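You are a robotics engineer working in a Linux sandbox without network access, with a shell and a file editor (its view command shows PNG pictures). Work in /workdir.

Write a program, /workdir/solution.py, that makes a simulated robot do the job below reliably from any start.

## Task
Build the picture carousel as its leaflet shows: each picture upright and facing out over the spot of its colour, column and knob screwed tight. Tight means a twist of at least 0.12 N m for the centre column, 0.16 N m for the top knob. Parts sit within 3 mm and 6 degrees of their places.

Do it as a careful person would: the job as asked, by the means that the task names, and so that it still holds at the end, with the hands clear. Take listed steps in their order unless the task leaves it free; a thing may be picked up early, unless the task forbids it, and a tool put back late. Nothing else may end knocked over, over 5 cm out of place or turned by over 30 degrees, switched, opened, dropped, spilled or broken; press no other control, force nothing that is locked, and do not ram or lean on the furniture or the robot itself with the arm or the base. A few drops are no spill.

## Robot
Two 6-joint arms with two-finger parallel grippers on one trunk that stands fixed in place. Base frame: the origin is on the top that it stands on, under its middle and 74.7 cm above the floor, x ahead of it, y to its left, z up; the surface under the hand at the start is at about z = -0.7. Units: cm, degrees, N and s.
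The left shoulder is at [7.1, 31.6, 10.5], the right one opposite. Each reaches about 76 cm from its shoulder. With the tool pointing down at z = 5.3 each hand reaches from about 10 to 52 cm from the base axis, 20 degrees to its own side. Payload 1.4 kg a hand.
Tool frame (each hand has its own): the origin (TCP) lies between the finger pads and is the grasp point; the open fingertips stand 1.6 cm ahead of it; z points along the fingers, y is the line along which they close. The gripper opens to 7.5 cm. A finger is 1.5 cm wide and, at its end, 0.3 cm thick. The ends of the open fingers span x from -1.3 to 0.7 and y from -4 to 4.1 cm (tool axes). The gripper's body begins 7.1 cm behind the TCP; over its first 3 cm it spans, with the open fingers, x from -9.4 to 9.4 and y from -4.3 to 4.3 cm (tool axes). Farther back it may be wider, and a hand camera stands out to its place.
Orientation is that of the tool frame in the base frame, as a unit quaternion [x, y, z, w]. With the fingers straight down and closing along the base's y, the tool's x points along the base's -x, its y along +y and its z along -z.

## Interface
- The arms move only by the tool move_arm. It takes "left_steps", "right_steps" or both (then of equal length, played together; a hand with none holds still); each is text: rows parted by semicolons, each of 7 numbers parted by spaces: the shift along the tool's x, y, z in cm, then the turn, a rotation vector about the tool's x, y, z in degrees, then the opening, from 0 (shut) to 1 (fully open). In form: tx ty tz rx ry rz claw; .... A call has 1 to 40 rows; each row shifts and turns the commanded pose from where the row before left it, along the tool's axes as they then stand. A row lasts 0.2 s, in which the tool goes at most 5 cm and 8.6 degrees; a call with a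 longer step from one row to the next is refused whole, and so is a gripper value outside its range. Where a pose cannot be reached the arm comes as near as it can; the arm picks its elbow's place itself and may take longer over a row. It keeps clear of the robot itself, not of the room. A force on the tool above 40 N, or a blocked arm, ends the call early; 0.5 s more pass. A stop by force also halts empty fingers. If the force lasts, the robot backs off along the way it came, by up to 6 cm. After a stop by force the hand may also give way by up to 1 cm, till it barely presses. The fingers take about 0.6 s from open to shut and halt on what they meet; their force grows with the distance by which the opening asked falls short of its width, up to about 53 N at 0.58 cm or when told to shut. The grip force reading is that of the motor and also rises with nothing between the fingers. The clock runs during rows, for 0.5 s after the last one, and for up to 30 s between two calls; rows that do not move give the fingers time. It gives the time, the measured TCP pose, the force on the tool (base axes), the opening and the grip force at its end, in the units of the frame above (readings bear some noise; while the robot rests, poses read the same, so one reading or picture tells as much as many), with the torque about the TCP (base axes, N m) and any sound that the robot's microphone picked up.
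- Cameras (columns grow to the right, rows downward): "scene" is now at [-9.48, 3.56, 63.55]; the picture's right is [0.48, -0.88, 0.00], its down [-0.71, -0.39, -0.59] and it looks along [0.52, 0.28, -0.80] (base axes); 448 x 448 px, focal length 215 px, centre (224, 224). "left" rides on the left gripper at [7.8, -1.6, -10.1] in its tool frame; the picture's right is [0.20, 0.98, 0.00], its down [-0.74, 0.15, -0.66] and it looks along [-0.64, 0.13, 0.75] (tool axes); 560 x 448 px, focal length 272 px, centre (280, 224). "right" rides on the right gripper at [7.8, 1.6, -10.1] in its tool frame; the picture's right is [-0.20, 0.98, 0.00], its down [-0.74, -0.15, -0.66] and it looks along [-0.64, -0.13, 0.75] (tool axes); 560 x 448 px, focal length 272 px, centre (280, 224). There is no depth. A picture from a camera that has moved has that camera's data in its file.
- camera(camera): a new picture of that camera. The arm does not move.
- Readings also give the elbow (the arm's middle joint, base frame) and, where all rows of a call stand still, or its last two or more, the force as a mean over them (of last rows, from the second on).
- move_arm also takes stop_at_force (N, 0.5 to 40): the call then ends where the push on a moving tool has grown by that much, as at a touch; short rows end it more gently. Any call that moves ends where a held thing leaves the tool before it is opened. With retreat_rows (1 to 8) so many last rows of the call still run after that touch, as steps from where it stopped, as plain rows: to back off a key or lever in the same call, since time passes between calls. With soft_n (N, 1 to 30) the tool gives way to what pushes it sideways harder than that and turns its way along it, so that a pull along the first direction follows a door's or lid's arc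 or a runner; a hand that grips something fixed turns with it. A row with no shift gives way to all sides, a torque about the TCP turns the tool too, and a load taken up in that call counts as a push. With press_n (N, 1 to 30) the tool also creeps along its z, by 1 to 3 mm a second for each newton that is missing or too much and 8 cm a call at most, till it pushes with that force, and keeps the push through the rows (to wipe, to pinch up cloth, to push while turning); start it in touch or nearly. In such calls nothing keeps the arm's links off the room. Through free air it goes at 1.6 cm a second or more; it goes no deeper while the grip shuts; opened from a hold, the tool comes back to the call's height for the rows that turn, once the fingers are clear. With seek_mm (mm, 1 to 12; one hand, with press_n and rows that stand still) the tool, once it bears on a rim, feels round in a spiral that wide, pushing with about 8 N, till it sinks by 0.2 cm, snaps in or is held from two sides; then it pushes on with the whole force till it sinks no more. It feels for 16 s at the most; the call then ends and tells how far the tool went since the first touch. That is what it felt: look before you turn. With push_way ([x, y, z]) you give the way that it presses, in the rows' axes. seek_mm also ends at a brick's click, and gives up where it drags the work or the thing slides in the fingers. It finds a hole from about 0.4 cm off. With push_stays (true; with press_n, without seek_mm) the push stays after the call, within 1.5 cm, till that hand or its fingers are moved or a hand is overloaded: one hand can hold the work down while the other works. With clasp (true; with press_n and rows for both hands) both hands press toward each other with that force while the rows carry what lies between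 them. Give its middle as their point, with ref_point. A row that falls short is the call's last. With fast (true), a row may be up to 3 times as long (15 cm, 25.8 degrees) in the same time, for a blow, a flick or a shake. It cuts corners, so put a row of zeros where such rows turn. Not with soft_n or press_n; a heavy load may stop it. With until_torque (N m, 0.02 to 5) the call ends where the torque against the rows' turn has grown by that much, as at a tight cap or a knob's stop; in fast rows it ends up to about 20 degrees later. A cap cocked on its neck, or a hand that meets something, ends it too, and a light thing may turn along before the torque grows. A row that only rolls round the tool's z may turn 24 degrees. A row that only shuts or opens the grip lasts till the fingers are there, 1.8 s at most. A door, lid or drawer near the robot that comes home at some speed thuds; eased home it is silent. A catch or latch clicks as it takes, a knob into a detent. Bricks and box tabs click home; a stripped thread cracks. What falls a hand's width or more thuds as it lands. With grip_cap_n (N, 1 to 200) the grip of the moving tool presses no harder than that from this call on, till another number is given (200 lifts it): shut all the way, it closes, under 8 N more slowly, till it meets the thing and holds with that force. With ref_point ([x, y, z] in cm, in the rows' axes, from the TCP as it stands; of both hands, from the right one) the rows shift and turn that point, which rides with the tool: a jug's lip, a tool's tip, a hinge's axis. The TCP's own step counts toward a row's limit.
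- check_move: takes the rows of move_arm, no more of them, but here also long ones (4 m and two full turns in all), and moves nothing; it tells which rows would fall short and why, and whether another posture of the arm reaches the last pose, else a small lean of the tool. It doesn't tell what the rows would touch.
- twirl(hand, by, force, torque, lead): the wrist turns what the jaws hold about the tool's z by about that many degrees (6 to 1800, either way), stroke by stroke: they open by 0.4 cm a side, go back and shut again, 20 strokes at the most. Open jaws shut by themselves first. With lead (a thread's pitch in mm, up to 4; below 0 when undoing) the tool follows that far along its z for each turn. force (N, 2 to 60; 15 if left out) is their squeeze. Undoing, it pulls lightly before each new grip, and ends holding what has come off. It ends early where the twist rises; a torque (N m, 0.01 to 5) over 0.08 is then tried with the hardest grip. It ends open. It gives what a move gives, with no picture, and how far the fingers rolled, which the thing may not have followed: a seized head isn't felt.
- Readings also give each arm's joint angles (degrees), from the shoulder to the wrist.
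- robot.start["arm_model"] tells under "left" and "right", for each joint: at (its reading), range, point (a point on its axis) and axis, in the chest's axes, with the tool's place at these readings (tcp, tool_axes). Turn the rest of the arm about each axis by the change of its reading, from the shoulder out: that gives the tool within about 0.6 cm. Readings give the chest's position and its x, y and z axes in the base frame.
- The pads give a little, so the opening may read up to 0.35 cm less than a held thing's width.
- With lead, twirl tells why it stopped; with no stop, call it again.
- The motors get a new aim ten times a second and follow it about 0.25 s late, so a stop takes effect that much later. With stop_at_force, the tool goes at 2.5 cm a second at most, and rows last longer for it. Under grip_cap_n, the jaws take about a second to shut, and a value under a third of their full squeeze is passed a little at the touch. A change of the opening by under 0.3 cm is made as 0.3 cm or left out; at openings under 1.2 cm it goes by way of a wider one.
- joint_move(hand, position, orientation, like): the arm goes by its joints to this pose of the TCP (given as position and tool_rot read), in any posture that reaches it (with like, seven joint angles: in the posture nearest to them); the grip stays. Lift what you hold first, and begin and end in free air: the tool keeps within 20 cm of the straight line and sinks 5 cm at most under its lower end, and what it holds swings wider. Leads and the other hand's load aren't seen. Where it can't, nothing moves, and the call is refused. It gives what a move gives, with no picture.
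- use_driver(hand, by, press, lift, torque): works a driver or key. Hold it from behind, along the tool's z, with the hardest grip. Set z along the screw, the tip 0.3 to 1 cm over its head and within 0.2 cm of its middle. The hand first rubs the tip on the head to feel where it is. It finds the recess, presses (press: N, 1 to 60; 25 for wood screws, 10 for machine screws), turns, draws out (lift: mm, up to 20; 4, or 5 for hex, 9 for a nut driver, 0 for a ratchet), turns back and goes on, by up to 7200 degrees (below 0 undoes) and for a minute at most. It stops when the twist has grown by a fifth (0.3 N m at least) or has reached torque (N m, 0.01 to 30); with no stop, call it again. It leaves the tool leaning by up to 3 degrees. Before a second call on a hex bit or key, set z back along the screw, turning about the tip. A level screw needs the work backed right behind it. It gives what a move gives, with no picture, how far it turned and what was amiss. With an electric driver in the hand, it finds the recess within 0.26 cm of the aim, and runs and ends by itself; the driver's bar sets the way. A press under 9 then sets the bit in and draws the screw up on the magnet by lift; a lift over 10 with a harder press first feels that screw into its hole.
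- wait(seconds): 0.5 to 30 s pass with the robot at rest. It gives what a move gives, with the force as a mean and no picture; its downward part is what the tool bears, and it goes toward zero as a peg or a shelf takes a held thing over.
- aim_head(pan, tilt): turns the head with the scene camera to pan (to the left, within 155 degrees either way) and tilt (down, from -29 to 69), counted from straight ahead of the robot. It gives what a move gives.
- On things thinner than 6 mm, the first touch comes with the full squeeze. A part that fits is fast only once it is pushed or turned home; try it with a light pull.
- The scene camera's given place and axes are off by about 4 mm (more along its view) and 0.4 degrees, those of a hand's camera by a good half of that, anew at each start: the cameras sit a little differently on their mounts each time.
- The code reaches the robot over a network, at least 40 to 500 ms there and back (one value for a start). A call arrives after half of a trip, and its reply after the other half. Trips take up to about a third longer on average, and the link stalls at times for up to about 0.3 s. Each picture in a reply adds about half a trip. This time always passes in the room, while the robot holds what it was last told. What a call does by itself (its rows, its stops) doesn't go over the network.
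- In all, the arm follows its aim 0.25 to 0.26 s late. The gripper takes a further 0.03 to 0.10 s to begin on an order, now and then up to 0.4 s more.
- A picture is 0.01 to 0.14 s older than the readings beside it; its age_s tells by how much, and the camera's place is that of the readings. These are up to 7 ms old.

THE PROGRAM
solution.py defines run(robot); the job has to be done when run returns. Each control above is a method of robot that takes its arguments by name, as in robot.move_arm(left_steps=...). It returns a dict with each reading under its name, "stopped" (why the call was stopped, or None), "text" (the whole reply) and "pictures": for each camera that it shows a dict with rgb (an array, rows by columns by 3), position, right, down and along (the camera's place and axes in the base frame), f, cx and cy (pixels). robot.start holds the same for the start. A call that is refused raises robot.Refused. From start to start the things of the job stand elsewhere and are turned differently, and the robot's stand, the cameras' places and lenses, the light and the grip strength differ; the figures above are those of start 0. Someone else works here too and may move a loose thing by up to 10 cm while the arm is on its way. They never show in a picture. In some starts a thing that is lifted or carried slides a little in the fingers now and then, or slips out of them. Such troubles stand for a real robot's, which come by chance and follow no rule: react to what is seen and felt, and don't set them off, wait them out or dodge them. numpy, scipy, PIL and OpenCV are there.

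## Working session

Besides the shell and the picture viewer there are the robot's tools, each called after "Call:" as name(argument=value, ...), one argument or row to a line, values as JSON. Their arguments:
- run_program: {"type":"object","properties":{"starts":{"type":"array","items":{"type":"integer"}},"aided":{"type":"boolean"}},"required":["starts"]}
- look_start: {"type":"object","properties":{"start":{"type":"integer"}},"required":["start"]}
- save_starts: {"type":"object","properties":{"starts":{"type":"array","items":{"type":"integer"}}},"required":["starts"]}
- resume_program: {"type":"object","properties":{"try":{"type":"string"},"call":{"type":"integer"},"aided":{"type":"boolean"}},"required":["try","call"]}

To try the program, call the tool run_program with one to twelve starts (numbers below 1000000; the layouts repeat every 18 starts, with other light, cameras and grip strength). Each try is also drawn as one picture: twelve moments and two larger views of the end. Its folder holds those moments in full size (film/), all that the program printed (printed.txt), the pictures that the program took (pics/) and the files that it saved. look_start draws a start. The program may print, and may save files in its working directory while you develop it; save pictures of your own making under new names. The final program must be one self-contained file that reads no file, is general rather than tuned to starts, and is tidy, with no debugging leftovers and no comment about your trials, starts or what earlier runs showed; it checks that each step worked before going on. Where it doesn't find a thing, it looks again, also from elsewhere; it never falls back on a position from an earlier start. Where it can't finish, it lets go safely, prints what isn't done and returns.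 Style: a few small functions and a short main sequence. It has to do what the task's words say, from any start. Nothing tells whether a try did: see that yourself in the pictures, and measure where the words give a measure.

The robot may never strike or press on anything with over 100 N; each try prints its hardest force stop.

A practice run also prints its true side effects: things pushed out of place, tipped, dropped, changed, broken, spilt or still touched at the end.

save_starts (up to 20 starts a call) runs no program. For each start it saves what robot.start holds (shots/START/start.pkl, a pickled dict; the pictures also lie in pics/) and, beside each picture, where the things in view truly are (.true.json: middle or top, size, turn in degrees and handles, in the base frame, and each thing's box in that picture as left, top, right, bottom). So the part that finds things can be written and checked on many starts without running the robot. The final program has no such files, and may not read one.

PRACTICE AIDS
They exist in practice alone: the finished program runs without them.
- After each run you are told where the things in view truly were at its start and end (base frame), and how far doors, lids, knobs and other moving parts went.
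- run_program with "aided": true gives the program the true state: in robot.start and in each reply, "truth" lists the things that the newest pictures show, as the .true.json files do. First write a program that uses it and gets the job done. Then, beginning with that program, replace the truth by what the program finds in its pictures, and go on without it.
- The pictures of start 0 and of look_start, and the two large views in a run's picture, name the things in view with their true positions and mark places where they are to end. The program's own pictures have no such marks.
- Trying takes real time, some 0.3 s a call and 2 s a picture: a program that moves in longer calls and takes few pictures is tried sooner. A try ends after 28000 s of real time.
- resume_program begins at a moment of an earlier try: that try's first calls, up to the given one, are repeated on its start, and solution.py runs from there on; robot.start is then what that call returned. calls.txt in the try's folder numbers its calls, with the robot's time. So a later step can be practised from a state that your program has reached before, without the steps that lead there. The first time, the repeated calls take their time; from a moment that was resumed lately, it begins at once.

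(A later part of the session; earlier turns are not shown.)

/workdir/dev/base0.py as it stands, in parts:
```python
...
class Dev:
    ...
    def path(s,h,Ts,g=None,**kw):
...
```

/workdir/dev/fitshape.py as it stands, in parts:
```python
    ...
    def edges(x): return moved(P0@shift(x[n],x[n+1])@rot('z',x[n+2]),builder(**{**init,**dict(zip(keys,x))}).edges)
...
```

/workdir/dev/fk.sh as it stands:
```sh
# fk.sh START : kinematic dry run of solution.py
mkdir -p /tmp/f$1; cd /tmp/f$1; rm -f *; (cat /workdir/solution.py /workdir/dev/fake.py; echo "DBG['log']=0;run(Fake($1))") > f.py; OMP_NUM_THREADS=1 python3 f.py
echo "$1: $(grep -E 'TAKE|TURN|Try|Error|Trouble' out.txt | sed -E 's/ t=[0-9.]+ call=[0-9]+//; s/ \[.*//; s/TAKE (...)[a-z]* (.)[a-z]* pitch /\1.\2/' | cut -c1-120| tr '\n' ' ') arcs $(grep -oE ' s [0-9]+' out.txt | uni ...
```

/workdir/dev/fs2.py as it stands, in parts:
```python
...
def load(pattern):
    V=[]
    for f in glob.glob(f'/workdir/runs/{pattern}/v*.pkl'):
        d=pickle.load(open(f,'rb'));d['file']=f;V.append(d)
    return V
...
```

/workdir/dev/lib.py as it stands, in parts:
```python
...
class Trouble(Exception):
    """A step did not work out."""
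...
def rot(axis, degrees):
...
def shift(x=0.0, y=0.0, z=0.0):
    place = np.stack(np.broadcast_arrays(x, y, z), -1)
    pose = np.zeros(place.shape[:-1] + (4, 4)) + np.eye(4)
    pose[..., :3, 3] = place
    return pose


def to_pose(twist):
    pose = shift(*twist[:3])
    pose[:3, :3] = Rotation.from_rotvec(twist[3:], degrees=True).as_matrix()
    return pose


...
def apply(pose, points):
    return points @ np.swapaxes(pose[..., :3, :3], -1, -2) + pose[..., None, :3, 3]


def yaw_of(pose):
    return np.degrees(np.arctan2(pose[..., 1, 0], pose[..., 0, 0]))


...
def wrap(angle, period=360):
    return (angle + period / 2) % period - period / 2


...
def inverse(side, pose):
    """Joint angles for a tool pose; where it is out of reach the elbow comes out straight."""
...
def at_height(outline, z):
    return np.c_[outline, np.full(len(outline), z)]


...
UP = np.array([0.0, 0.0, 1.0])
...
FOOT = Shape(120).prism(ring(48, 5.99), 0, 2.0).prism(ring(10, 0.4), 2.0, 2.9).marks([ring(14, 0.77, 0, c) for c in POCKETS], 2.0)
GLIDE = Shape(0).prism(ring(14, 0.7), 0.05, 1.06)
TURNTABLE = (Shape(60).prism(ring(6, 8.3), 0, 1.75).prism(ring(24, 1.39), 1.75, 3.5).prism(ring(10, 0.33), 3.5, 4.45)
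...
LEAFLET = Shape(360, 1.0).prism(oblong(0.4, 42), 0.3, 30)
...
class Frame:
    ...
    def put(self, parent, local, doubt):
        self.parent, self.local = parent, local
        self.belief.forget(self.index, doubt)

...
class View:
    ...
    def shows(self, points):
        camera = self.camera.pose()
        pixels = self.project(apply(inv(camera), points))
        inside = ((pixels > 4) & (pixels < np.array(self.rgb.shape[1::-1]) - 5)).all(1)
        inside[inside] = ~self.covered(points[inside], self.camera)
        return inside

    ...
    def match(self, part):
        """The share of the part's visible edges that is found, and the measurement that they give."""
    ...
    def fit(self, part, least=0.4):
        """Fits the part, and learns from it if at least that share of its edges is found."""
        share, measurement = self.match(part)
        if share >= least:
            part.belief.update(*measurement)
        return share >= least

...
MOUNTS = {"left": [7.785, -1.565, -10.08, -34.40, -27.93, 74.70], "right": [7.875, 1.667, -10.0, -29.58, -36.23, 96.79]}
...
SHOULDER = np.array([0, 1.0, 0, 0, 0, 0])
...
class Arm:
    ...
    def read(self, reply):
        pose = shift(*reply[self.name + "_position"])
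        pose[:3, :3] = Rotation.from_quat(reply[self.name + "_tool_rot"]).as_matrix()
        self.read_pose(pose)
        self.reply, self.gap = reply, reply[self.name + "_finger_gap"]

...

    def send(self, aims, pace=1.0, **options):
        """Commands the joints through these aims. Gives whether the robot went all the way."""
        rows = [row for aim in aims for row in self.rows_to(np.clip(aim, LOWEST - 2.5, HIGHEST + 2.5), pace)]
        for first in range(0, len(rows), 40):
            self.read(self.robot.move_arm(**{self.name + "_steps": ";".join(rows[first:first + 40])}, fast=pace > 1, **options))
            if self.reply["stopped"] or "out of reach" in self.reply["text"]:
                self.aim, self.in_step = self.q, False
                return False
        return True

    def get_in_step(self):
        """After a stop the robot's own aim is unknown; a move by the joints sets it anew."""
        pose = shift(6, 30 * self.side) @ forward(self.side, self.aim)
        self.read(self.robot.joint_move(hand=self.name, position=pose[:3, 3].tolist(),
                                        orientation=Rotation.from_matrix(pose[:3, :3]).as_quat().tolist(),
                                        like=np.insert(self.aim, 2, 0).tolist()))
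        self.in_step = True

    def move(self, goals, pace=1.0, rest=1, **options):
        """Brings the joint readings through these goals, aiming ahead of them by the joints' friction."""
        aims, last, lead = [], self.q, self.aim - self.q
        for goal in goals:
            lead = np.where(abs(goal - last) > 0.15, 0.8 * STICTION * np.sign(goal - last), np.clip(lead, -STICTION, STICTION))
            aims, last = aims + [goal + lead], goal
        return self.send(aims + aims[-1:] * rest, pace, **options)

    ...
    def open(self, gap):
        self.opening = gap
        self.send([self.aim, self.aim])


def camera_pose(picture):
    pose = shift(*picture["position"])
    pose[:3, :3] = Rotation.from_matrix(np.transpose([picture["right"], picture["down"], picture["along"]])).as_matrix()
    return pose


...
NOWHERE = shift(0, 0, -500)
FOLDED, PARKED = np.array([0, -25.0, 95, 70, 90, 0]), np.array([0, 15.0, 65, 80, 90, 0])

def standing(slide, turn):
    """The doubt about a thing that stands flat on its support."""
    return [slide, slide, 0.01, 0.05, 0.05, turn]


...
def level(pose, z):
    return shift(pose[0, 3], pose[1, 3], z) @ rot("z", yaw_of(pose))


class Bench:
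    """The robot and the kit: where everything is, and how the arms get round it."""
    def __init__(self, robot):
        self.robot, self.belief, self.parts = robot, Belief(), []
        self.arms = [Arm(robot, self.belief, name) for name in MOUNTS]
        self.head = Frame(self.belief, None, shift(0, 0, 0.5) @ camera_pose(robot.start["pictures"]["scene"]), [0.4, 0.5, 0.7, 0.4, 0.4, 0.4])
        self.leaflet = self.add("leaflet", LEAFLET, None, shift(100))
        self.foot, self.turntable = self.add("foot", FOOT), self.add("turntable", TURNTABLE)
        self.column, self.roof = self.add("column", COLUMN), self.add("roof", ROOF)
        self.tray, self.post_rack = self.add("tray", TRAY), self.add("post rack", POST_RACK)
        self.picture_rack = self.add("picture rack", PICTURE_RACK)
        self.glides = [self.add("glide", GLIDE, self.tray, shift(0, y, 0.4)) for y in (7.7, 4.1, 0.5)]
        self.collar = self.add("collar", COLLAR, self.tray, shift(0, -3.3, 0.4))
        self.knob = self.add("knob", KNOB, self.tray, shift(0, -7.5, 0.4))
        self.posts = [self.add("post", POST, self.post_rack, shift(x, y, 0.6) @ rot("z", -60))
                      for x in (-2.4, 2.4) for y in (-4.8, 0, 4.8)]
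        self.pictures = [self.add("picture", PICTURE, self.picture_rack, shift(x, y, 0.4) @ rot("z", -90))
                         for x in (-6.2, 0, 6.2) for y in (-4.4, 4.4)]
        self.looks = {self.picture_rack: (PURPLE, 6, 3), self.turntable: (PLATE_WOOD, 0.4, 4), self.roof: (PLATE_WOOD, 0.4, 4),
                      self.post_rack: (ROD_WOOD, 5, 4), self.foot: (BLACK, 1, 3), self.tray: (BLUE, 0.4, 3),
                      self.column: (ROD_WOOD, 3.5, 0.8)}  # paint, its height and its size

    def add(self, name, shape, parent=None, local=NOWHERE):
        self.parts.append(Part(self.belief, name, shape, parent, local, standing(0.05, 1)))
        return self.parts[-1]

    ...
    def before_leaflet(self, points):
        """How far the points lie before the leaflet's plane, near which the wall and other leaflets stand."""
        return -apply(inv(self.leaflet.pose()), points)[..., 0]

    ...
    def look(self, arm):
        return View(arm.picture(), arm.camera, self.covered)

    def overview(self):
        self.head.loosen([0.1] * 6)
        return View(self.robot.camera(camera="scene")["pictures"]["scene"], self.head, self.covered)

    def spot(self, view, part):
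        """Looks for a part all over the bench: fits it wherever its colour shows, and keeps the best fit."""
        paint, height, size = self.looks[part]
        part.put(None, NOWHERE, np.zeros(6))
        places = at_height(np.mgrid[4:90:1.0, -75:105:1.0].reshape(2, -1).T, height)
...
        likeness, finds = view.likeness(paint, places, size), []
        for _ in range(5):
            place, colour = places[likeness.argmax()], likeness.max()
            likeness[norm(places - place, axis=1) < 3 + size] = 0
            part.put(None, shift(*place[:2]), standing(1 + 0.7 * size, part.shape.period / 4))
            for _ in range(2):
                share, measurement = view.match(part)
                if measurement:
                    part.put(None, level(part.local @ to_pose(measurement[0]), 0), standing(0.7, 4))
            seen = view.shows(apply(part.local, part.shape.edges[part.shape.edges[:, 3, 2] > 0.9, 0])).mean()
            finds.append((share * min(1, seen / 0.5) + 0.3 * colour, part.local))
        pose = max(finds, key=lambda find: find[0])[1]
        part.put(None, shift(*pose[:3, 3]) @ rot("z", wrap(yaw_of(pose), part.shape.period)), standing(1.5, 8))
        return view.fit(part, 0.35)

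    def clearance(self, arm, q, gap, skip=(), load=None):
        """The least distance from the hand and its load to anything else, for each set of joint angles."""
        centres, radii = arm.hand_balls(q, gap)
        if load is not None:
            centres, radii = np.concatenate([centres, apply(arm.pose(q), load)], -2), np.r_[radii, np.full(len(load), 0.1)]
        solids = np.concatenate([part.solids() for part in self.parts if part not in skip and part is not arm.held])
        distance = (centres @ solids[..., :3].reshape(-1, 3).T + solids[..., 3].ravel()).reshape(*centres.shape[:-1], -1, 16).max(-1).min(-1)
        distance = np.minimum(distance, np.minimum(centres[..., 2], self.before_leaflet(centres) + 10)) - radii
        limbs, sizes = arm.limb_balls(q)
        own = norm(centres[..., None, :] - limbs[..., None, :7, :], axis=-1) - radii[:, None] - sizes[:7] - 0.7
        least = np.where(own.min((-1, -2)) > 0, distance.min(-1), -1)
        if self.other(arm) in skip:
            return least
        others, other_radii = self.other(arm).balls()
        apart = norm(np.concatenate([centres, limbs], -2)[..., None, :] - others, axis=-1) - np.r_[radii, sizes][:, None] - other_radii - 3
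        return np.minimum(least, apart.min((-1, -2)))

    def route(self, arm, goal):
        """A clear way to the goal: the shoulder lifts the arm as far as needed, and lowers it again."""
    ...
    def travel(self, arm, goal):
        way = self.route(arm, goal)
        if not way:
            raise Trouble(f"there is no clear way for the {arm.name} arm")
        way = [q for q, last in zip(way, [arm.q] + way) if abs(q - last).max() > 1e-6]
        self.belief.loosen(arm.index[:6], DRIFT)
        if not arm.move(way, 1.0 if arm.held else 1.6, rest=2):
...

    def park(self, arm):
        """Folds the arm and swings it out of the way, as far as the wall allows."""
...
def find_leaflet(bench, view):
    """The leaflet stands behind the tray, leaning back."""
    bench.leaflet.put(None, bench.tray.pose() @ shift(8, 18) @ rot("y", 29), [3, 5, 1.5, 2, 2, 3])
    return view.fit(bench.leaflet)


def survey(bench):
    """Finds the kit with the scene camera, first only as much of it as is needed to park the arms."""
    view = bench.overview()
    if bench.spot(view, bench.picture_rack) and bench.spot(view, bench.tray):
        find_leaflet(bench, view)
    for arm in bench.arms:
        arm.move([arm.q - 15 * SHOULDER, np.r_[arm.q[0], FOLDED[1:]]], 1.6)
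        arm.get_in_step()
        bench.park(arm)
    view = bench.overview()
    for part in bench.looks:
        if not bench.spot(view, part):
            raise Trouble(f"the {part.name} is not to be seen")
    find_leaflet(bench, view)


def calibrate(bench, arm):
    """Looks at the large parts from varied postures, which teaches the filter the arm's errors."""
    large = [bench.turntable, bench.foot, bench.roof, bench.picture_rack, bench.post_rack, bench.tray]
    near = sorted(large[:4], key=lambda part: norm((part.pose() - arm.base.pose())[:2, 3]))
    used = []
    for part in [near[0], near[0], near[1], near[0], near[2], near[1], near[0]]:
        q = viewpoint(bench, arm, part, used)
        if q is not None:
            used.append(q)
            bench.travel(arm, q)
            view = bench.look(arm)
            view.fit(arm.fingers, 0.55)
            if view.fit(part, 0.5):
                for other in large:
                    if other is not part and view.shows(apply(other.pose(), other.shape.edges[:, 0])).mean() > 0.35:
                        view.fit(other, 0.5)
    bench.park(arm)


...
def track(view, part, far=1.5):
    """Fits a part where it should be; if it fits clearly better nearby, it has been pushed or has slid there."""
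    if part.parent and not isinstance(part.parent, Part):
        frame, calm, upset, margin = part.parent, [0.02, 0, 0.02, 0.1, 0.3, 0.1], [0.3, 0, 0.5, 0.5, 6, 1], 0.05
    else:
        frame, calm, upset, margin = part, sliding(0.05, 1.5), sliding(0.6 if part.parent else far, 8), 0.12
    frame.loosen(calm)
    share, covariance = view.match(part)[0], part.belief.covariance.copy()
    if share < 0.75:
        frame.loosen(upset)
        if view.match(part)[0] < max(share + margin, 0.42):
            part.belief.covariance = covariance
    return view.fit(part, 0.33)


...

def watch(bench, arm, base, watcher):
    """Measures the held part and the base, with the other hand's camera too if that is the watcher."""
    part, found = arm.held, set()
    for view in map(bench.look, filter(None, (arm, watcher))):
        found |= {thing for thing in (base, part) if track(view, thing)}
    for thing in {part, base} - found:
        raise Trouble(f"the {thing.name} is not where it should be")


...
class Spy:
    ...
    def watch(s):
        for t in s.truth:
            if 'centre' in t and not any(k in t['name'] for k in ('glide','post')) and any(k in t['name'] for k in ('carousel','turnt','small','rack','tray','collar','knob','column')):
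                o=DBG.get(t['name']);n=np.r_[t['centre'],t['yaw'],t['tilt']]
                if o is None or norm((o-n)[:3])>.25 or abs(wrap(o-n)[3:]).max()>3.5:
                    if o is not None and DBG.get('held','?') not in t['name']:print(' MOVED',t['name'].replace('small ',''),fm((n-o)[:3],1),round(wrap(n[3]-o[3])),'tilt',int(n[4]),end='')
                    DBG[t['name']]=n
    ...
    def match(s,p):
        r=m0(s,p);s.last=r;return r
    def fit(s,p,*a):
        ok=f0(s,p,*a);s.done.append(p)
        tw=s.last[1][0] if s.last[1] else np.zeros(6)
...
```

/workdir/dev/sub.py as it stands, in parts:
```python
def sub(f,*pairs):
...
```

```bash
cd /workdir; for s in 1 7; do sed -n '/TAKE/,$p' runs/025_start$s/out.txt | grep -v '^$' | cut -c1-170 | head -17; echo; done; grep -m1 'out of reach' runs/025_start14/out.txt | cut -c90-330; python3 - <<'E'
import cv2,numpy as np
a=[cv2.imread(f'runs/025_start{s}/o1.jpg')[110:500,40:560] for s in (4,9)]
cv2.imwrite('v/m.png',np.hstack(a))
E
```

```text
TAKE glide t=78.2 call=38 left pitch 15 [41, 59, 38, 68, 89, 5]
  #16 tray 0.64 (-.0 .2 -.2 -.3 .1 -.0), glide 0.84  m6.8 m3.1 m1.0 m2.2 m0.5
  #17 tray 0.65 , glide 0.76  m1.5 m1.3 m1.0 m0.2
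  #18 tray 0.66 , glide 0.82  m0.2
  #19 tray 0.66 , glide 0.78  pad 0.8 (-.21 -.03) gap 1.25
  #20 glide 0.60 (.1 -.0 .0 -.7 -1.5 -.1)
  #21 foot 0.80 (-.2 .3 .1 .2 .2 .1), glide 0.74 (.0 -.0 -.1 3.6 6.8 .1) ERR (.18 .01 -.15) z 4.75 tilt 3 0 m6.0 m3.1 m0.7
  #22 foot 0.79 , glide 0.69  ERR (.24 -.02 -.16) z 3.65 tilt 8 0 m0.7
   hover (.22 -.27 1.51) (-2 -2 -4) F 1 dip (-.16 -.01 -.10) (-0 0 -4) F 2 shake (-.17 -.03 -.11) (0 0 -4) F 3
  #23 foot 0.76 , glide 0.00 NO Trying again, since the glide is not where it should be.
  #24 picture rack 0.73 , turntable 0.72 , roof 0.72 , post rack 0.61 (-.2 -.1 .3 -.1 -.1 -.6), foot 0.82 (.2 -.1 -.3 .0 .0 -.4), tray 0.70 (-.7 2.6 .4 .0 -.1 -1.6), colu
  #25 foot 0.79 , glide 0.76  ERR (.22 -.01 -.17) z 4.75 tilt 9 0 m3.2 m1.0 m1.1 m0.8 m0.6
  #26 foot 0.78 , glide 0.61 (-.6 .4 -.7 -.7 -1.5 .0) ERR (-.48 .22 -.94) z 3.25 tilt 7 0 m4.5 m2.6 m2.8 m1.1 m0.4
  #27 foot 0.79 , glide 0.48 (-.4 .2 -1.1 3.7 7.1 -.1) ERR (-.72 .22 -2.09) z 4.05 tilt 5 0 m3.2 m0.9 m0.7
  #28 foot 0.78 , glide 0.07 NO Trying again, since the glide is not where it should be.
  #29 picture rack 0.73 , turntable 0.71 , roof 0.72 , post rack 0.61 (-.2 -.1 .3 -.1 -.1 -.0), foot 0.82 (.2 -.1 -.3 .0 .0 -.4), tray 0.75 (-.5 .1 .5 .0 -.1 -.0), column
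  #30 foot 0.78 , glide 0.11 NO Trying again, since the glide is not where it should be.

TAKE glide t=79.6 call=38 right pitch 10 [29, 28, 91, 47, 87, -5]
  #16 tray 0.71 , glide 0.77  m5.3 m3.7 m0.7
  #17 tray 0.72 , glide 0.76  m0.7
  #18 tray 0.68 , glide 0.65  pad 0.8 (-.09 -.02) gap 1.22
  #19 glide 0.75 (.2 .2 -.2 -4.5 4.7 -.0)
  #20 foot 0.76 , glide 0.79  ERR (.12 .16 -.14) z 5.35 tilt 12 0 m3.1 m0.5
  #21 foot 0.73 , glide 0.59  ERR (.17 .16 -.21) z 3.25 tilt 9 0 m0.6
   hover (.23 .25 1.07) (1 -1 0) F 1 dip (-.08 -.03 -.31) (-0 1 0) F 4 shake (-.09 -.02 -.34) (-0 1 1) F 4
  #22 foot 0.71 , glide 0.00 NO Trying again, since the glide is not where it should be.
  #23 picture rack 0.72 , turntable 0.66 , roof 0.74 (-.1 -.3 .4 .0 -.0 .2), post rack 0.53 (-.3 -.1 .4 -.1 -.1 -1.0), foot 0.83 , tray 0.79 (-.3 .1 .4 -.0 -.1 -.3), colu
  #24 foot 0.76 , glide 0.77 (-.1 -.1 .1 -4.1 4.0 .1) ERR (.20 .24 -.11) z 5.05 tilt 5 0 m4.5 m0.9 m0.7
  #25 foot 0.76 , glide 0.59  ERR (.19 .20 -.15) z 3.05 tilt 7 0 m0.4
   hover (.14 .19 .92) (1 -1 -2) F 2 dip (-.08 -.03 -.13) (-1 0 -2) F 4 shake (-.10 .02 -.13) (-1 0 -2) F 5
  #26 foot 0.72 , glide 0.71  ERR (.11 .17 -.14) z 2.05 tilt 3 0
  #27 foot 0.77 , glide 0.58  ERR (.18 .16 -.06) z 3.55 tilt 6 0 m1.6 m0.4
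  #28 foot 0.77 , glide 0.68  ERR (.12 .22 -.14) z 3.25 tilt 7 0 m0.4
   hover (.18 .21 1.14) (1 -1 -2) F 0 dip (-.16 .03 -.12) (-1 0 -2) F 4 shake (-.11 .04 -.16) (-1 0 -2) F 5

the arm would meet the robot's body; short by 1.1 cm and 2.0 degrees) m12.2
```

View /workdir/v/m.png

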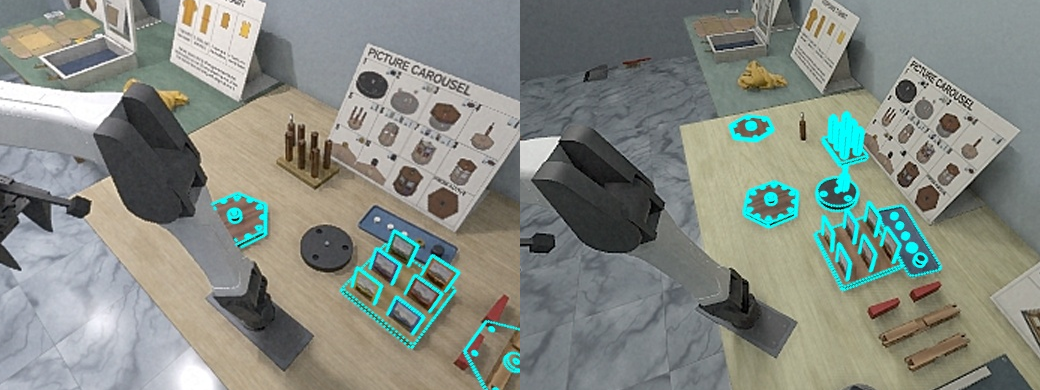

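```bash
cd /workdir; for s in 14 48; do sed -n '/TAKE/,$p' runs/025_start$s/out.txt | grep -v '^$' | cut -c1-150 | head -12; echo; done; python3 - <<'E'
import sys;sys.path.insert(0,'dev')
from lib import *
import glob,json
for s,side in ((14,-1),(48,1)):
    n='left' if side>0 else 'right'
    for f in sorted(glob.glob(f'runs/025_start{s}/pics/*{n}.json'))[11:18]:
        c=json.load(open(f));print(s,f[-14:],inverse(side,shift(-6,-30*side)@camera_pose(c)@inv(to_pose(MOUNTS[n]))).round())
E
```

```text
TAKE glide t=74.0 call=38 right pitch 10 [-1, 38, 78, 59, 90, 3]
  #16 tray 0.67 , glide 0.81  m8.9 m2.7 m1.2 m0.5
  #17 tray 0.67 , glide 0.87  m1.2
  #18 tray 0.65 , glide 0.81  pad 0.93 (-.11 -.16) gap 1.25
  #19 glide 0.80 
  #20 foot 0.80 , glide 0.88 (.0 -.0 -.1 .0 8.0 -.0) ERR (.19 .09 -.12) z 5.65 tilt 9 0 m4.8 m1.4 m1.0 m1.1 m0.3
  #21 foot 0.76 , glide 0.87  ERR (.17 .06 -.09) z 2.85 tilt 9 0 m0.5
   hover (.28 .02 .78) (0 -2 -1) F 1 dip (.12 -.02 -.42) (0 1 -1) F 8 shake (.28 .00 -.43) (0 1 -1) F 4
  #22 foot 0.76 , glide 0.00 NO Trying again, since the glide is not where it should be.
  #23 picture rack 0.69 (-.2 .2 .3 -.0 .1 -.4), turntable 0.70 , roof 0.80 , post rack 0.46 (-.3 .0 .4 .1 -.0 .1), foot 0.82 , tray 0.70 (-.8 .4 .7 -.
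  #24 foot 0.80 , glide 0.89 (-.3 .0 .3 .0 17.3 .0) ERR (.14 .12 .02) z 5.75 tilt 6 0 m9.9
   ! move_arm right hand out of reach, approached as far as the arm can: row 28 (row 28: the arm would meet the robot's body; short by 1.1 cm and 2.0 

TAKE glide t=70.9 call=36 left pitch 10 [-4, 21, 103, 47, 91, -2]
  #15 tray 0.65 , glide 0.78  m4.0 m1.8 m0.7
  #16 tray 0.68 , glide 0.85  m1.1
  #17 tray 0.63 , glide 0.70  pad 0.74 (-.06 .06) gap 1.24
  #18 glide 0.76 (.3 .0 -.3 -.0 -2.2 .0)
  #19 foot 0.73 , glide 0.82 (-.0 .0 -.0 -.0 10.1 .0) ERR (.34 .12 -.24) z 5.45 tilt 7 0 m5.8 m1.0 m0.8
  #20 foot 0.72 , glide 0.59  ERR (.25 .15 -.24) z 3.05 tilt 10 0 m1.6 m0.9 m0.9 m1.2 m1.2
  #21 foot 0.73 , glide 0.72  ERR (.24 .19 -.20) z 2.95 tilt 10 0 m0.4
   hover (.33 -.02 .78) (-0 -2 -0) F 1 dip (-.04 -.02 -.27) (-0 1 -0) F 6 shake (-.02 -.01 -.28) (-0 1 0) F 5
  #22 foot 0.70 , glide 0.00 NO Trying again, since the glide is not where it should be.
  #23 picture rack 0.62 , turntable 0.34 (-.2 -.1 .3 -.0 .0 -.9), roof 0.51 (-.4 -.3 .4 .0 .0 .2), post rack 0.71 (.4 .3 -.4 -.1 -.1 -.5), foot 0.70 (
  #24 foot 0.78 , glide 0.86 (-.2 -.0 .2 -.0 10.9 -.0) ERR (.22 .13 -.17) z 5.75 tilt 3 0 m5.9 m1.6

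14 065_right.json [-1. 38. 75. 63. 91.  4.]
14 067_right.json [ 18. -16. 130.  51.  89.  -4.]
14 074_right.json [ 18. -17. 138.  45.  89.  -3.]
14 077_right.json [ 18. -14. 138.  44.  89.  -3.]
14 086_right.json [ 18. -25. 138.  45.  87.  -6.]
14 093_right.json [ 16. -38. 150.  30.  86.  -8.]
14 100_right.json [ 16. -38. 152.  28.  85.  -6.]
48 /059_left.json [ -4.  20. 101.  51.  91.  -1.]
48 /062_left.json [-20. -16. 130.  50.  92.   5.]
48 /066_left.json [-20. -20. 139.  43.  93.   6.]
48 /074_left.json [-20. -20. 139.  42.  93.   5.]
48 /078_left.json [-20. -17. 139.  42.  93.   5.]
48 /086_left.json [-20. -27. 139.  42.  93.   5.]
48 /090_left.json [-19. -32. 149.  33.  94.   4.]
```

```bash
cd /workdir/dev; cat > zoom.py <<'E'
# zoom.py NAME HALF SCALE run:n ... : raw crop round the part nearest the camera, with its believed edges beside it
from lib import *
import glob
name,h,sc=sys.argv[1],int(sys.argv[2]),float(sys.argv[3]);ims=[]
for a in sys.argv[4:]:
    r,n=a.split(':');d=pickle.load(open(f'/workdir/runs/{r}/v{n}.pkl','rb'));C=d['C']
    P=min([p[1] for p in d['parts'] if p[0]==name],key=lambda P:norm((P-C)[:3,3]));S=globals()[name.upper()]
    X=apply(inv(C)@P,S.edges[:,0]);u=X[:,:2]/X[:,2:]*d['f']+d['c'];c=(u.min(0)+u.max(0))/2
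    M=np.c_[-sc*np.eye(2),sc*(c+h)];im=cv2.warpAffine((255*(cv2.imdecode(d['png'],1)[...,::-1]/255)**.75).astype(np.uint8),M,(int(2*h*sc),)*2,flags=cv2.INTER_CUBIC)
    for x in u@M[:,:2]+M[:,2]:cv2.circle(im,tuple((x*16).round().astype(int).tolist()),14,(0,0,255),-1,cv2.LINE_AA,4)
    ims.append(im)
cv2.imwrite('/workdir/v/m.png',np.hstack(ims))
E
python3 zoom.py glide 30 5 025_start14:17 025_start14:19 020_start10:36 025_start48:18
```

```text
(no output)
```

View /workdir/v/m.png

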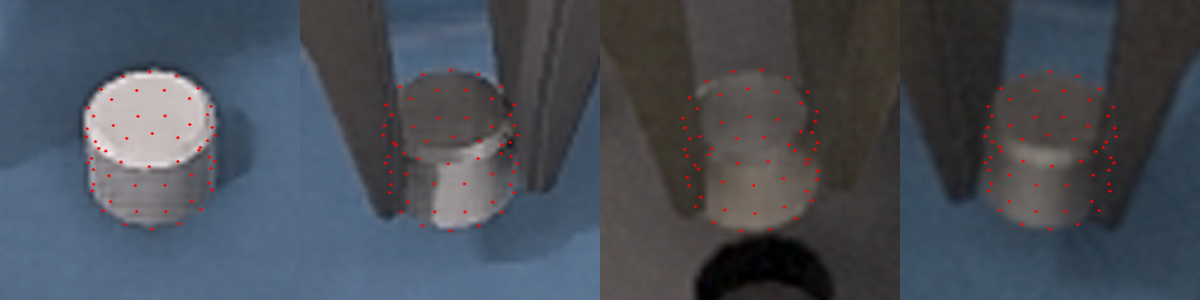

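```bash
cd /workdir/dev && python3 - <<'E'
from sub import sub
sub('src/c_parts.py','0.7), 0.05, 1.06)','0.7), 0.08, 1.02)')
sub('src/e_arm.py','''        """Commands the joints through these aims. Gives whether the robot went all the way."""''','''        """Commands the joints through these aims."""''',
'''                return False
        return True
''','''                raise Trouble(f"the {self.name} arm was stopped")
''','return self.send(aims + aims[-1:] * rest, pace, **options)','self.send(aims + aims[-1:] * rest, pace)',', **options','')
s=open('/workdir/src/f_cell.py').read()
a,b=s.index('    def spot('),s.index('    def clearance(')
s=s[:a]+'''    def spot(self, view, part):
        """Looks for a part all over the free bench: fits it wherever its colour shows, and keeps the best fit."""
        paint, height, size = self.looks[part]
        part.put(None, NOWHERE, np.zeros(6))
        places = at_height(np.mgrid[0:90:1.0, -75:105:1.0].reshape(2, -1).T, height)
        places = places[view.shows(places) & (self.before_leaflet(places) > -8)]
        for other in self.looks:
            places = places[norm(places - other.pose()[:3, 3] - height * UP, axis=1) > 1.4 * (size + self.looks[other][2])]
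        likeness, finds = view.likeness(paint, places, size), []
        for _ in range(8):
            place, colour = places[likeness.argmax()], likeness.max()
            likeness[norm(places - place, axis=1) < 3 + size] = 0
            part.put(None, shift(*place[:2]), standing(1 + 0.7 * size, part.shape.period / 4))
            for _ in range(2):
                share, measurement = view.match(part)
                if measurement:
                    part.put(None, level(part.local @ to_pose(measurement[0]), 0), standing(0.7, 4))
            seen = view.shows(apply(part.local, part.shape.edges[part.shape.edges[:, 3, 2] > 0.9, 0])).mean()
            finds.append((share * min(1, seen / 0.5) + 0.3 * colour, part.local))
        score, pose = max(finds, key=lambda find: find[0])
        part.put(None, shift(*pose[:3, 3]) @ rot("z", wrap(yaw_of(pose), part.shape.period)), standing(1.5, 8))
        if score < 0.42 or not view.fit(part, 0.35):
            part.put(None, NOWHERE, np.zeros(6))
        return part.local is not NOWHERE

'''+s[b:]
a,b=s.index('def survey('),s.index('def calibrate(')
s=s[:a]+'''def outlooks(bench):
    """Yields views of the bench: the scene camera's, then those of the hands as they swing over it."""
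    yield bench.overview()
    for arm in bench.arms:
        for heading in (-75, -40, -5, 30):
            if bench.route(arm, np.r_[heading, LOOKOUT[1:]]):
                bench.travel(arm, np.r_[heading, LOOKOUT[1:]])
                yield bench.look(arm)
        bench.park(arm)


def find(bench, parts):
    for view in outlooks(bench):
        parts = [part for part in parts if not bench.spot(view, part)]
        if not parts:
            return
    raise Trouble(f"the {parts[0].name} is nowhere to be seen")


def survey(bench):
    """Finds the kit, first only as much of it as is needed to park the arms."""
    view = bench.overview()
    if bench.spot(view, bench.picture_rack) and bench.spot(view, bench.tray):
        find_leaflet(bench, view)
    for arm in bench.arms:
        arm.move([arm.q - 15 * SHOULDER, np.r_[arm.q[0], FOLDED[1:]]], 1.6)
        arm.get_in_step()
        bench.park(arm)
    find(bench, list(bench.looks))
    for arm in bench.arms:
        bench.park(arm)
    find_leaflet(bench, bench.overview())


'''+s[b:]
open('/workdir/src/f_cell.py','w').write(s)
sub('src/f_cell.py','''        if not arm.move(way, 1.0 if arm.held else 1.6, rest=2):
            raise Trouble(f"the {arm.name} arm was stopped on its way")
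''','''        arm.move(way, 1.0 if arm.held else 1.6, rest=2)
''','FOLDED, PARKED = np.array([0, -25.0, 95, 70, 90, 0]), np.array([0, 15.0, 65, 80, 90, 0])',
'FOLDED, PARKED, LOOKOUT = np.array([[0, -25.0, 95, 70, 90, 0], [0, 40, 42, 80, 90, 0], [0, -8, 84, 84, 90, 0]])',
'self.add("leaflet", LEAFLET, None, shift(100))','self.add("leaflet", LEAFLET, None, shift(90))')
sub('src/g_hand.py','[0.3, 0, 0.5, 0.5, 6, 1], 0.05','[0.3, 0, 0.5, 0.5, 6, 1], 0.1 if part.shape.period else 0.3',
'''    """Measures the held part and the base, with the other hand's camera too if that is the watcher."""
    part, found = arm.held, set()
    for view in map(bench.look, filter(None, (arm, watcher))):
        found |= {thing for thing in (base, part) if track(view, thing)}
    for thing in {part, base} - found:
''','''    """Measures the base and the held part, with the other hand's camera too if that is the watcher."""
    things, found = (base, arm.held), set()
    for view in map(bench.look, filter(None, (arm, watcher))):
        found |= {thing for thing in things if track(view, thing)}
    for thing in set(things) - found:
''')
sub('src/h_job.py','''        watch(bench, arm, base, watcher)
        if height''','''        if watcher:
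            watch(bench, arm, base, watcher)
        if height''')
E
sh go.sh e13 -; cat > sv3.py <<'E'
from lib import *
from tr import *
import json
for d in sorted(glob.glob('/workdir/runs/025*'))[int(sys.argv[1])::2]:
    s=int(d.split('start')[1]);f=sorted(glob.glob(d+'/pics/*scene.png'));f=[x for x in f if 3<int(x[-13:-10])<14][0]
    p=dict(json.load(open(f[:-3]+'json')),rgb=cv2.imread(f)[...,::-1].copy())
    class R:
        start=start(s)
        def camera(s,camera):return dict(pictures=dict(scene=p))
    b=Bench(R());t0=time.time()
    for a in b.arms:a.q=np.array([-125,15,65,80,90,0.])
    v=b.overview();print(s,[(x.name[:4],b.spot(v,x),round(float(v.match(x)[0]),2),x.pose()[:2,3].round().astype(int).tolist()) for x in b.looks],round(time.time()-t0))
E
export OMP_NUM_THREADS=1; python3 sv3.py 0 | tr -d "',"& python3 sv3.py 1| tr -d "',"; wait; sh fk.sh 0
```

```text
14 [(pict True 0.69 [33 -40]) (turn True 0.7 [22 -1]) (roof True 0.79 [21 19]) (post True 0.47 [45 1]) (foot True 0.84 [22 -21]) (tray True 0.74 [47 -39]) (colu True 0.62 [44 18])] 7
48 [(pict True 0.62 [28 19]) (turn True 0.36 [58 33]) (roof True 0.39 [61 -18]) (post True 0.7 [42 60]) (foot True 0.63 [23 40]) (tray True 0.74 [42 26]) (colu True 0.66 [36 73])] 6
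9 [(pict True 0.65 [33 15]) (turn True 0.67 [37 44]) (roof True 0.65 [66 72]) (post True 0.63 [71 36]) (foot True 0.82 [50 29]) (tray True 0.77 [43 5]) (colu True 0.66 [70 52])] 6
1 [(pict True 0.71 [30 -12]) (turn True 0.72 [30 33]) (roof True 0.73 [33 53]) (post True 0.61 [50 27]) (foot True 0.81 [35 10]) (tray True 0.72 [44 -12]) (colu True 0.64 [52 40])] 7
4 [(pict True 0.7 [29 11]) (turn True 0.63 [20 51]) (roof True 0.37 [60 16]) (post True 0.67 [48 51]) (foot True 0.84 [29 29]) (tray True 0.72 [43 17]) (colu True 0.62 [50 55])] 9
7 [(pict True 0.72 [26 -23]) (turn True 0.67 [25 19]) (roof True 0.74 [30 40]) (post True 0.54 [46 16]) (foot True 0.82 [23 -2]) (tray True 0.78 [39 -17]) (colu True 0.7 [56 26])] 6
0: gli.l10 gli.l10 gli.l10 tur.l10 col.l10 pos.l10 pos.l10 pos.l10 pos.l10 pos.l10 pos.l15 col.l10 col.l10 TURNED -100 pic.l15 col.l5 col.l5 TURNED -120 pic.r25 pic.l15 col.l5 TURNED -60 pic.l15 col.l5 TURNED -60 pic.l25 col.l5 TURNED -60 pic.l15 roo.l10 col.l15 kno.l20  arcs  s 17 s 31 s 11 s 19
```

```bash
cd /workdir; wc -l src/*.py dev/*.py | tail -40; cat src/a_math.py src/b_shape.py src/c_parts.py
```

```text
    74 dev/base0.py
    36 dev/c_parts_old.py
    48 dev/cal1.py
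    36 dev/cal2.py
    14 dev/crop.py
   117 dev/dbg0.py
    36 dev/e1.py
    36 dev/e10.py
    22 dev/e11.py
     7 dev/e12.py
     8 dev/e13.py
    11 dev/e2.py
    22 dev/e3.py
    25 dev/e4.py
    25 dev/e5.py
    54 dev/e6.py
    20 dev/e7.py
    15 dev/e8.py
    36 dev/e9.py
    38 dev/fake.py
    25 dev/ff.py
    21 dev/ff2.py
     7 dev/ff3.py
    48 dev/fitshape.py
    53 dev/fs2.py
    27 dev/g1.py
    17 dev/g2.py
    27 dev/g3.py
  1437 dev/lib.py
    11 dev/mont.py
    30 dev/rep.py
     6 dev/sub.py
    17 dev/sv.py
    10 dev/sv2.py
    12 dev/sv3.py
    14 dev/t.py
    11 dev/tr.py
    72 dev/vis0.py
    12 dev/zoom.py
  3857 total
"""Builds the picture carousel with two arms.

All parts are known shapes whose edges are fitted in the pictures. One Kalman filter holds their
poses together with the errors of the arms and cameras. Lengths are in cm, angles in degrees, and
z = 0 is the table top.
"""
import cv2
import numpy as np
from numpy.linalg import inv, norm
from scipy.optimize import linear_sum_assignment
from scipy.spatial import ConvexHull
from scipy.spatial.transform import Rotation


class Trouble(Exception):
    """A step did not work out."""


# ---------------------------------------------------------------- poses

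def rot(axis, degrees):
    angle = np.radians(degrees)
    i, j = {"x": (1, 2), "y": (2, 0), "z": (0, 1)}[axis]
    pose = np.zeros(np.shape(angle) + (4, 4)) + np.eye(4)
    pose[..., i, i] = pose[..., j, j] = np.cos(angle)
    pose[..., j, i], pose[..., i, j] = np.sin(angle), -np.sin(angle)
    return pose


def shift(x=0.0, y=0.0, z=0.0):
    place = np.stack(np.broadcast_arrays(x, y, z), -1)
    pose = np.zeros(place.shape[:-1] + (4, 4)) + np.eye(4)
    pose[..., :3, 3] = place
    return pose


def to_pose(twist):
    pose = shift(*twist[:3])
    pose[:3, :3] = Rotation.from_rotvec(twist[3:], degrees=True).as_matrix()
    return pose


def to_twist(pose):
    return np.r_[pose[:3, 3], Rotation.from_matrix(pose[:3, :3]).as_rotvec(degrees=True)]


def adjoint(pose):
    """Carries a small twist from the frame at `pose` to the frame that `pose` is given in."""
    turn = pose[:3, :3]
    return np.block([[turn, np.radians(np.cross(pose[:3, 3], turn.T).T)], [np.zeros((3, 3)), turn]])


def apply(pose, points):
    return points @ np.swapaxes(pose[..., :3, :3], -1, -2) + pose[..., None, :3, 3]


def yaw_of(pose):
    return np.degrees(np.arctan2(pose[..., 1, 0], pose[..., 0, 0]))


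def tilt_of(pose):
    return np.degrees(np.arccos(np.clip(pose[..., 2, 2], -1, 1)))


def wrap(angle, period=360):
    return (angle + period / 2) % period - period / 2


def unit(vectors):
    return vectors / (norm(vectors, axis=-1, keepdims=True) + 1e-12)


# ---------------------------------------------------------------- arm kinematics, from the arm's own base

TOOL = shift(16.63, 0, -4.4) @ rot("y", 90)
LINK_MASSES = [(0, (0, 0, 0)), (1.4, (0, 0, 13)), (1.0, (12, 0, 5)), (0.45, (5, 0, 2)), (0.4, (1, 0, 0)), (0.7, (6, 0, -4))]


def links(side, q):
    """The frame and the axis of each joint."""
    chain = [((0, 0, 10.5), "z", -side, 0), ((2, 0, 0), "y", 1, 0), ((0, 0, 26.4), "y", 1, 90),
             ((24.5, 0, 6), "y", 1, 0), ((7.4, 0, 0), "z", side, 90), ((0, 0, 0), "x", -side, 0)]
    frame, result = np.eye(4), []
    for j, (offset, axis, sign, zero) in enumerate(chain):
        frame = frame @ shift(*offset) @ rot(axis, sign * (q[..., j] - zero))
        result.append((frame, sign * frame[..., :3, "xyz".index(axis)]))
    return result


def forward(side, q):
    return links(side, q)[-1][0] @ TOOL


def inverse(side, pose):
    """Joint angles for a tool pose; where it is out of reach the elbow comes out straight."""
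    wrist = pose @ inv(TOOL)
    x, y, z = np.moveaxis(wrist[..., :3, 3], -1, 0)
    heading = np.arctan2(y, x)
    turn = rot("z", -np.degrees(heading)) @ wrist
    pitch = np.arctan2(-turn[..., 2, 0], turn[..., 0, 0])
    out, up = np.hypot(x, y) - 2 - 7.4 * np.cos(pitch), z - 10.5 + 7.4 * np.sin(pitch)
    upper, fore = 26.4, np.hypot(24.5, 6)
    bend = np.arccos(np.clip((out ** 2 + up ** 2 - upper ** 2 - fore ** 2) / (2 * upper * fore), -1, 1))
    shoulder = np.arctan2(out, up) - np.arctan2(fore * np.sin(bend), upper + fore * np.cos(bend))
    elbow = bend + np.arctan2(6, 24.5)
    swing = np.pi / 2 + side * np.arcsin(np.clip(turn[..., 1, 0], -1, 1))
    roll = side * np.arctan2(turn[..., 1, 2], turn[..., 1, 1])
    return np.degrees(np.stack([-side * heading, shoulder, elbow, pitch + np.pi / 2 - shoulder - elbow, swing, roll], -1))


def gravity_torques(side, q):
    mass, moment, torques = 0, 0, []
    for (frame, axis), (kilos, centre) in zip(links(side, q)[::-1], LINK_MASSES[::-1]):
        mass, moment = mass + kilos, moment + kilos * (frame @ [*centre, 1])[..., :3]
        torques.append((np.cross(moment - mass * frame[..., :3, 3], [0, 0, -0.0981]) * axis).sum(-1))
    return np.stack(torques[::-1], -1)


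# ---------------------------------------------------------------- shapes

def ring(count, radius, phase=0.0, centre=(0, 0)):
    angle = np.radians(phase + np.arange(count) * 360 / count)
    return np.c_[np.cos(angle), np.sin(angle)] * radius + centre


def oblong(length, width):
    return np.array([[1, 1], [-1, 1], [-1, -1], [1, -1]]) * [length / 2, width / 2]


def at_height(outline, z):
    return np.c_[outline, np.full(len(outline), z)]


def solid(corners):
    """The planes of a convex body, always sixteen of them."""
    planes = ConvexHull(corners).equations
    return np.resize(planes[np.unique(planes.round(4) + 0.0, axis=0, return_index=True)[1]], (16, 4))


class Shape:
    """Convex solids, and samples of their edges: point, direction and the normals of both faces."""

    def __init__(self, period, step=0.5):
        self.period, self.step = period, step
        self.edges, self.solids = np.zeros((0, 4, 3)), np.zeros((0, 16, 4))

    def line(self, a, b, one, other):
        count = max(1, int(norm(b - a) / self.step))
        samples = [[a + (b - a) * (i + 0.7) / (count + 0.4), unit(b - a), one, other] for i in range(count)]
        self.edges = np.concatenate([self.edges, samples])

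    def marks(self, outlines, z):
        for outline in outlines:
            corners = at_height(outline, z)
            for a, b in zip(corners, np.roll(corners, -1, 0)):
                self.line(a, b, UP, UP)
        return self

    def prism(self, outline, bottom, top):
        corners, rise = at_height(outline, bottom), UP * (top - bottom)
        normals = unit(np.cross(np.roll(corners, -1, 0) - corners, UP))
        for a, b, normal, before in zip(corners, np.roll(corners, -1, 0), normals, np.roll(normals, 1, 0)):
            self.line(a, b, normal, -UP)
            self.line(a + rise, b + rise, normal, UP)
            self.line(a, a + rise, normal, before)
        coarse = corners[::-(-len(corners) // 14)]
        self.solids = np.concatenate([self.solids, [solid(np.r_[coarse, coarse + rise])]])
        return self


UP = np.array([0.0, 0.0, 1.0])
COLOURS = {"red": 0, "yellow": 50, "green": 125, "blue": 220, "orange": 25, "purple": 278}  # hues, in the spots' order
SOCKETS, SPOTS, POCKETS = ring(6, 6.61), ring(6, 6.57, 30), ring(3, 4.2)

FOOT = Shape(120).prism(ring(48, 5.99), 0, 2.0).prism(ring(10, 0.4), 2.0, 2.9).marks([ring(14, 0.77, 0, c) for c in POCKETS], 2.0)
GLIDE = Shape(0).prism(ring(14, 0.7), 0.08, 1.02)
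TURNTABLE = (Shape(60).prism(ring(6, 8.3), 0, 1.75).prism(ring(24, 1.39), 1.75, 3.5).prism(ring(10, 0.33), 3.5, 4.45)
             .marks([ring(3, 0.92, 180 + 60 * k, c) for k, c in enumerate(SOCKETS)] + [ring(10, 0.53, 0, c) for c in SPOTS], 1.75))
COLUMN = Shape(45, 0.4).prism(ring(8, 1.2, 22.5), 0, 6.95).prism(ring(10, 0.38), 6.95, 10.32)
POST = Shape(120).prism(ring(6, 1.09, 30), 0.8, 9.4).prism(ring(10, 0.2), 9.4, 10.2)
for face in at_height(ring(3, 1), 0):
    for lip in (0.95 * face + 0.2 * np.cross(UP, face), 0.95 * face - 0.2 * np.cross(UP, face)):
        POST.line(lip + 1.1 * UP, lip + 8.8 * UP, face, face)
PICTURE = Shape(360).prism(oblong(5.6, 0.3), 0, 8.6)  # it faces along its -y
ROOF = (Shape(60).prism(ring(6, 8.3), 0, 0.6).prism(ring(24, 1.48), 0.6, 1.8)
        .marks([ring(10, 0.39, 0, c) for c in SOCKETS], 0.6).marks([ring(10, 0.42)], 1.8))
COLLAR = Shape(0).prism(ring(20, 1.1), 0, 0.9).marks([ring(10, 0.45)], 0.9)
KNOB = Shape(0).prism(ring(24, 1.28), 0, 1.85)
POST_RACK = Shape(180, 0.8).prism(oblong(10, 15), 0, 1.4)
PICTURE_RACK = Shape(180, 0.8).prism(oblong(16, 17), 0, 1.6)
TRAY = Shape(180, 0.8).marks([np.concatenate([ring(12, 1.1, 90 * k, c)[:4] for k, c in enumerate(oblong(6.4, 19.7))])], 0.85)
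LEAFLET = Shape(360, 1.0).prism(oblong(0.4, 42), 0.3, 30)

OPEN_FINGERS = Shape(0, 0.2)  # their outline, in the tool's frame
for mirror in ([1, 1, 1], [1, -1, 1]):
    corners = np.array([(0.63, 5.89, -4.3), (0.67, 4.53, -1.17), (0.68, 4.03, 1.54), (0.68, 3.75, 1.54), (-0.55, 3.8, 1.62),
                        (-3.93, 3.64, -3.63)]) * mirror
    for a, b in zip(corners, corners[1:]):
        OPEN_FINGERS.line(a, b, -UP, -UP)
FINGER = np.array([solid([(x, y, z) for z, xs, ys in sections for x in xs for y in ys]) for sections in (
    [(1.7, (-0.6, 0.8), (-0.08, 0.4)), (-1.3, (-2.7, 0.9), (0.0, 0.85))],
    [(-1.3, (-2.7, 0.9), (0.0, 0.9)), (-7.0, (-8.5, 1.3), (0.2, 3.3))])])
PALM = np.array([solid([(x, y, z) for x in (-9.4, 0.6) for y in (-6, 6) for z in (-6.3, -25)])])
```

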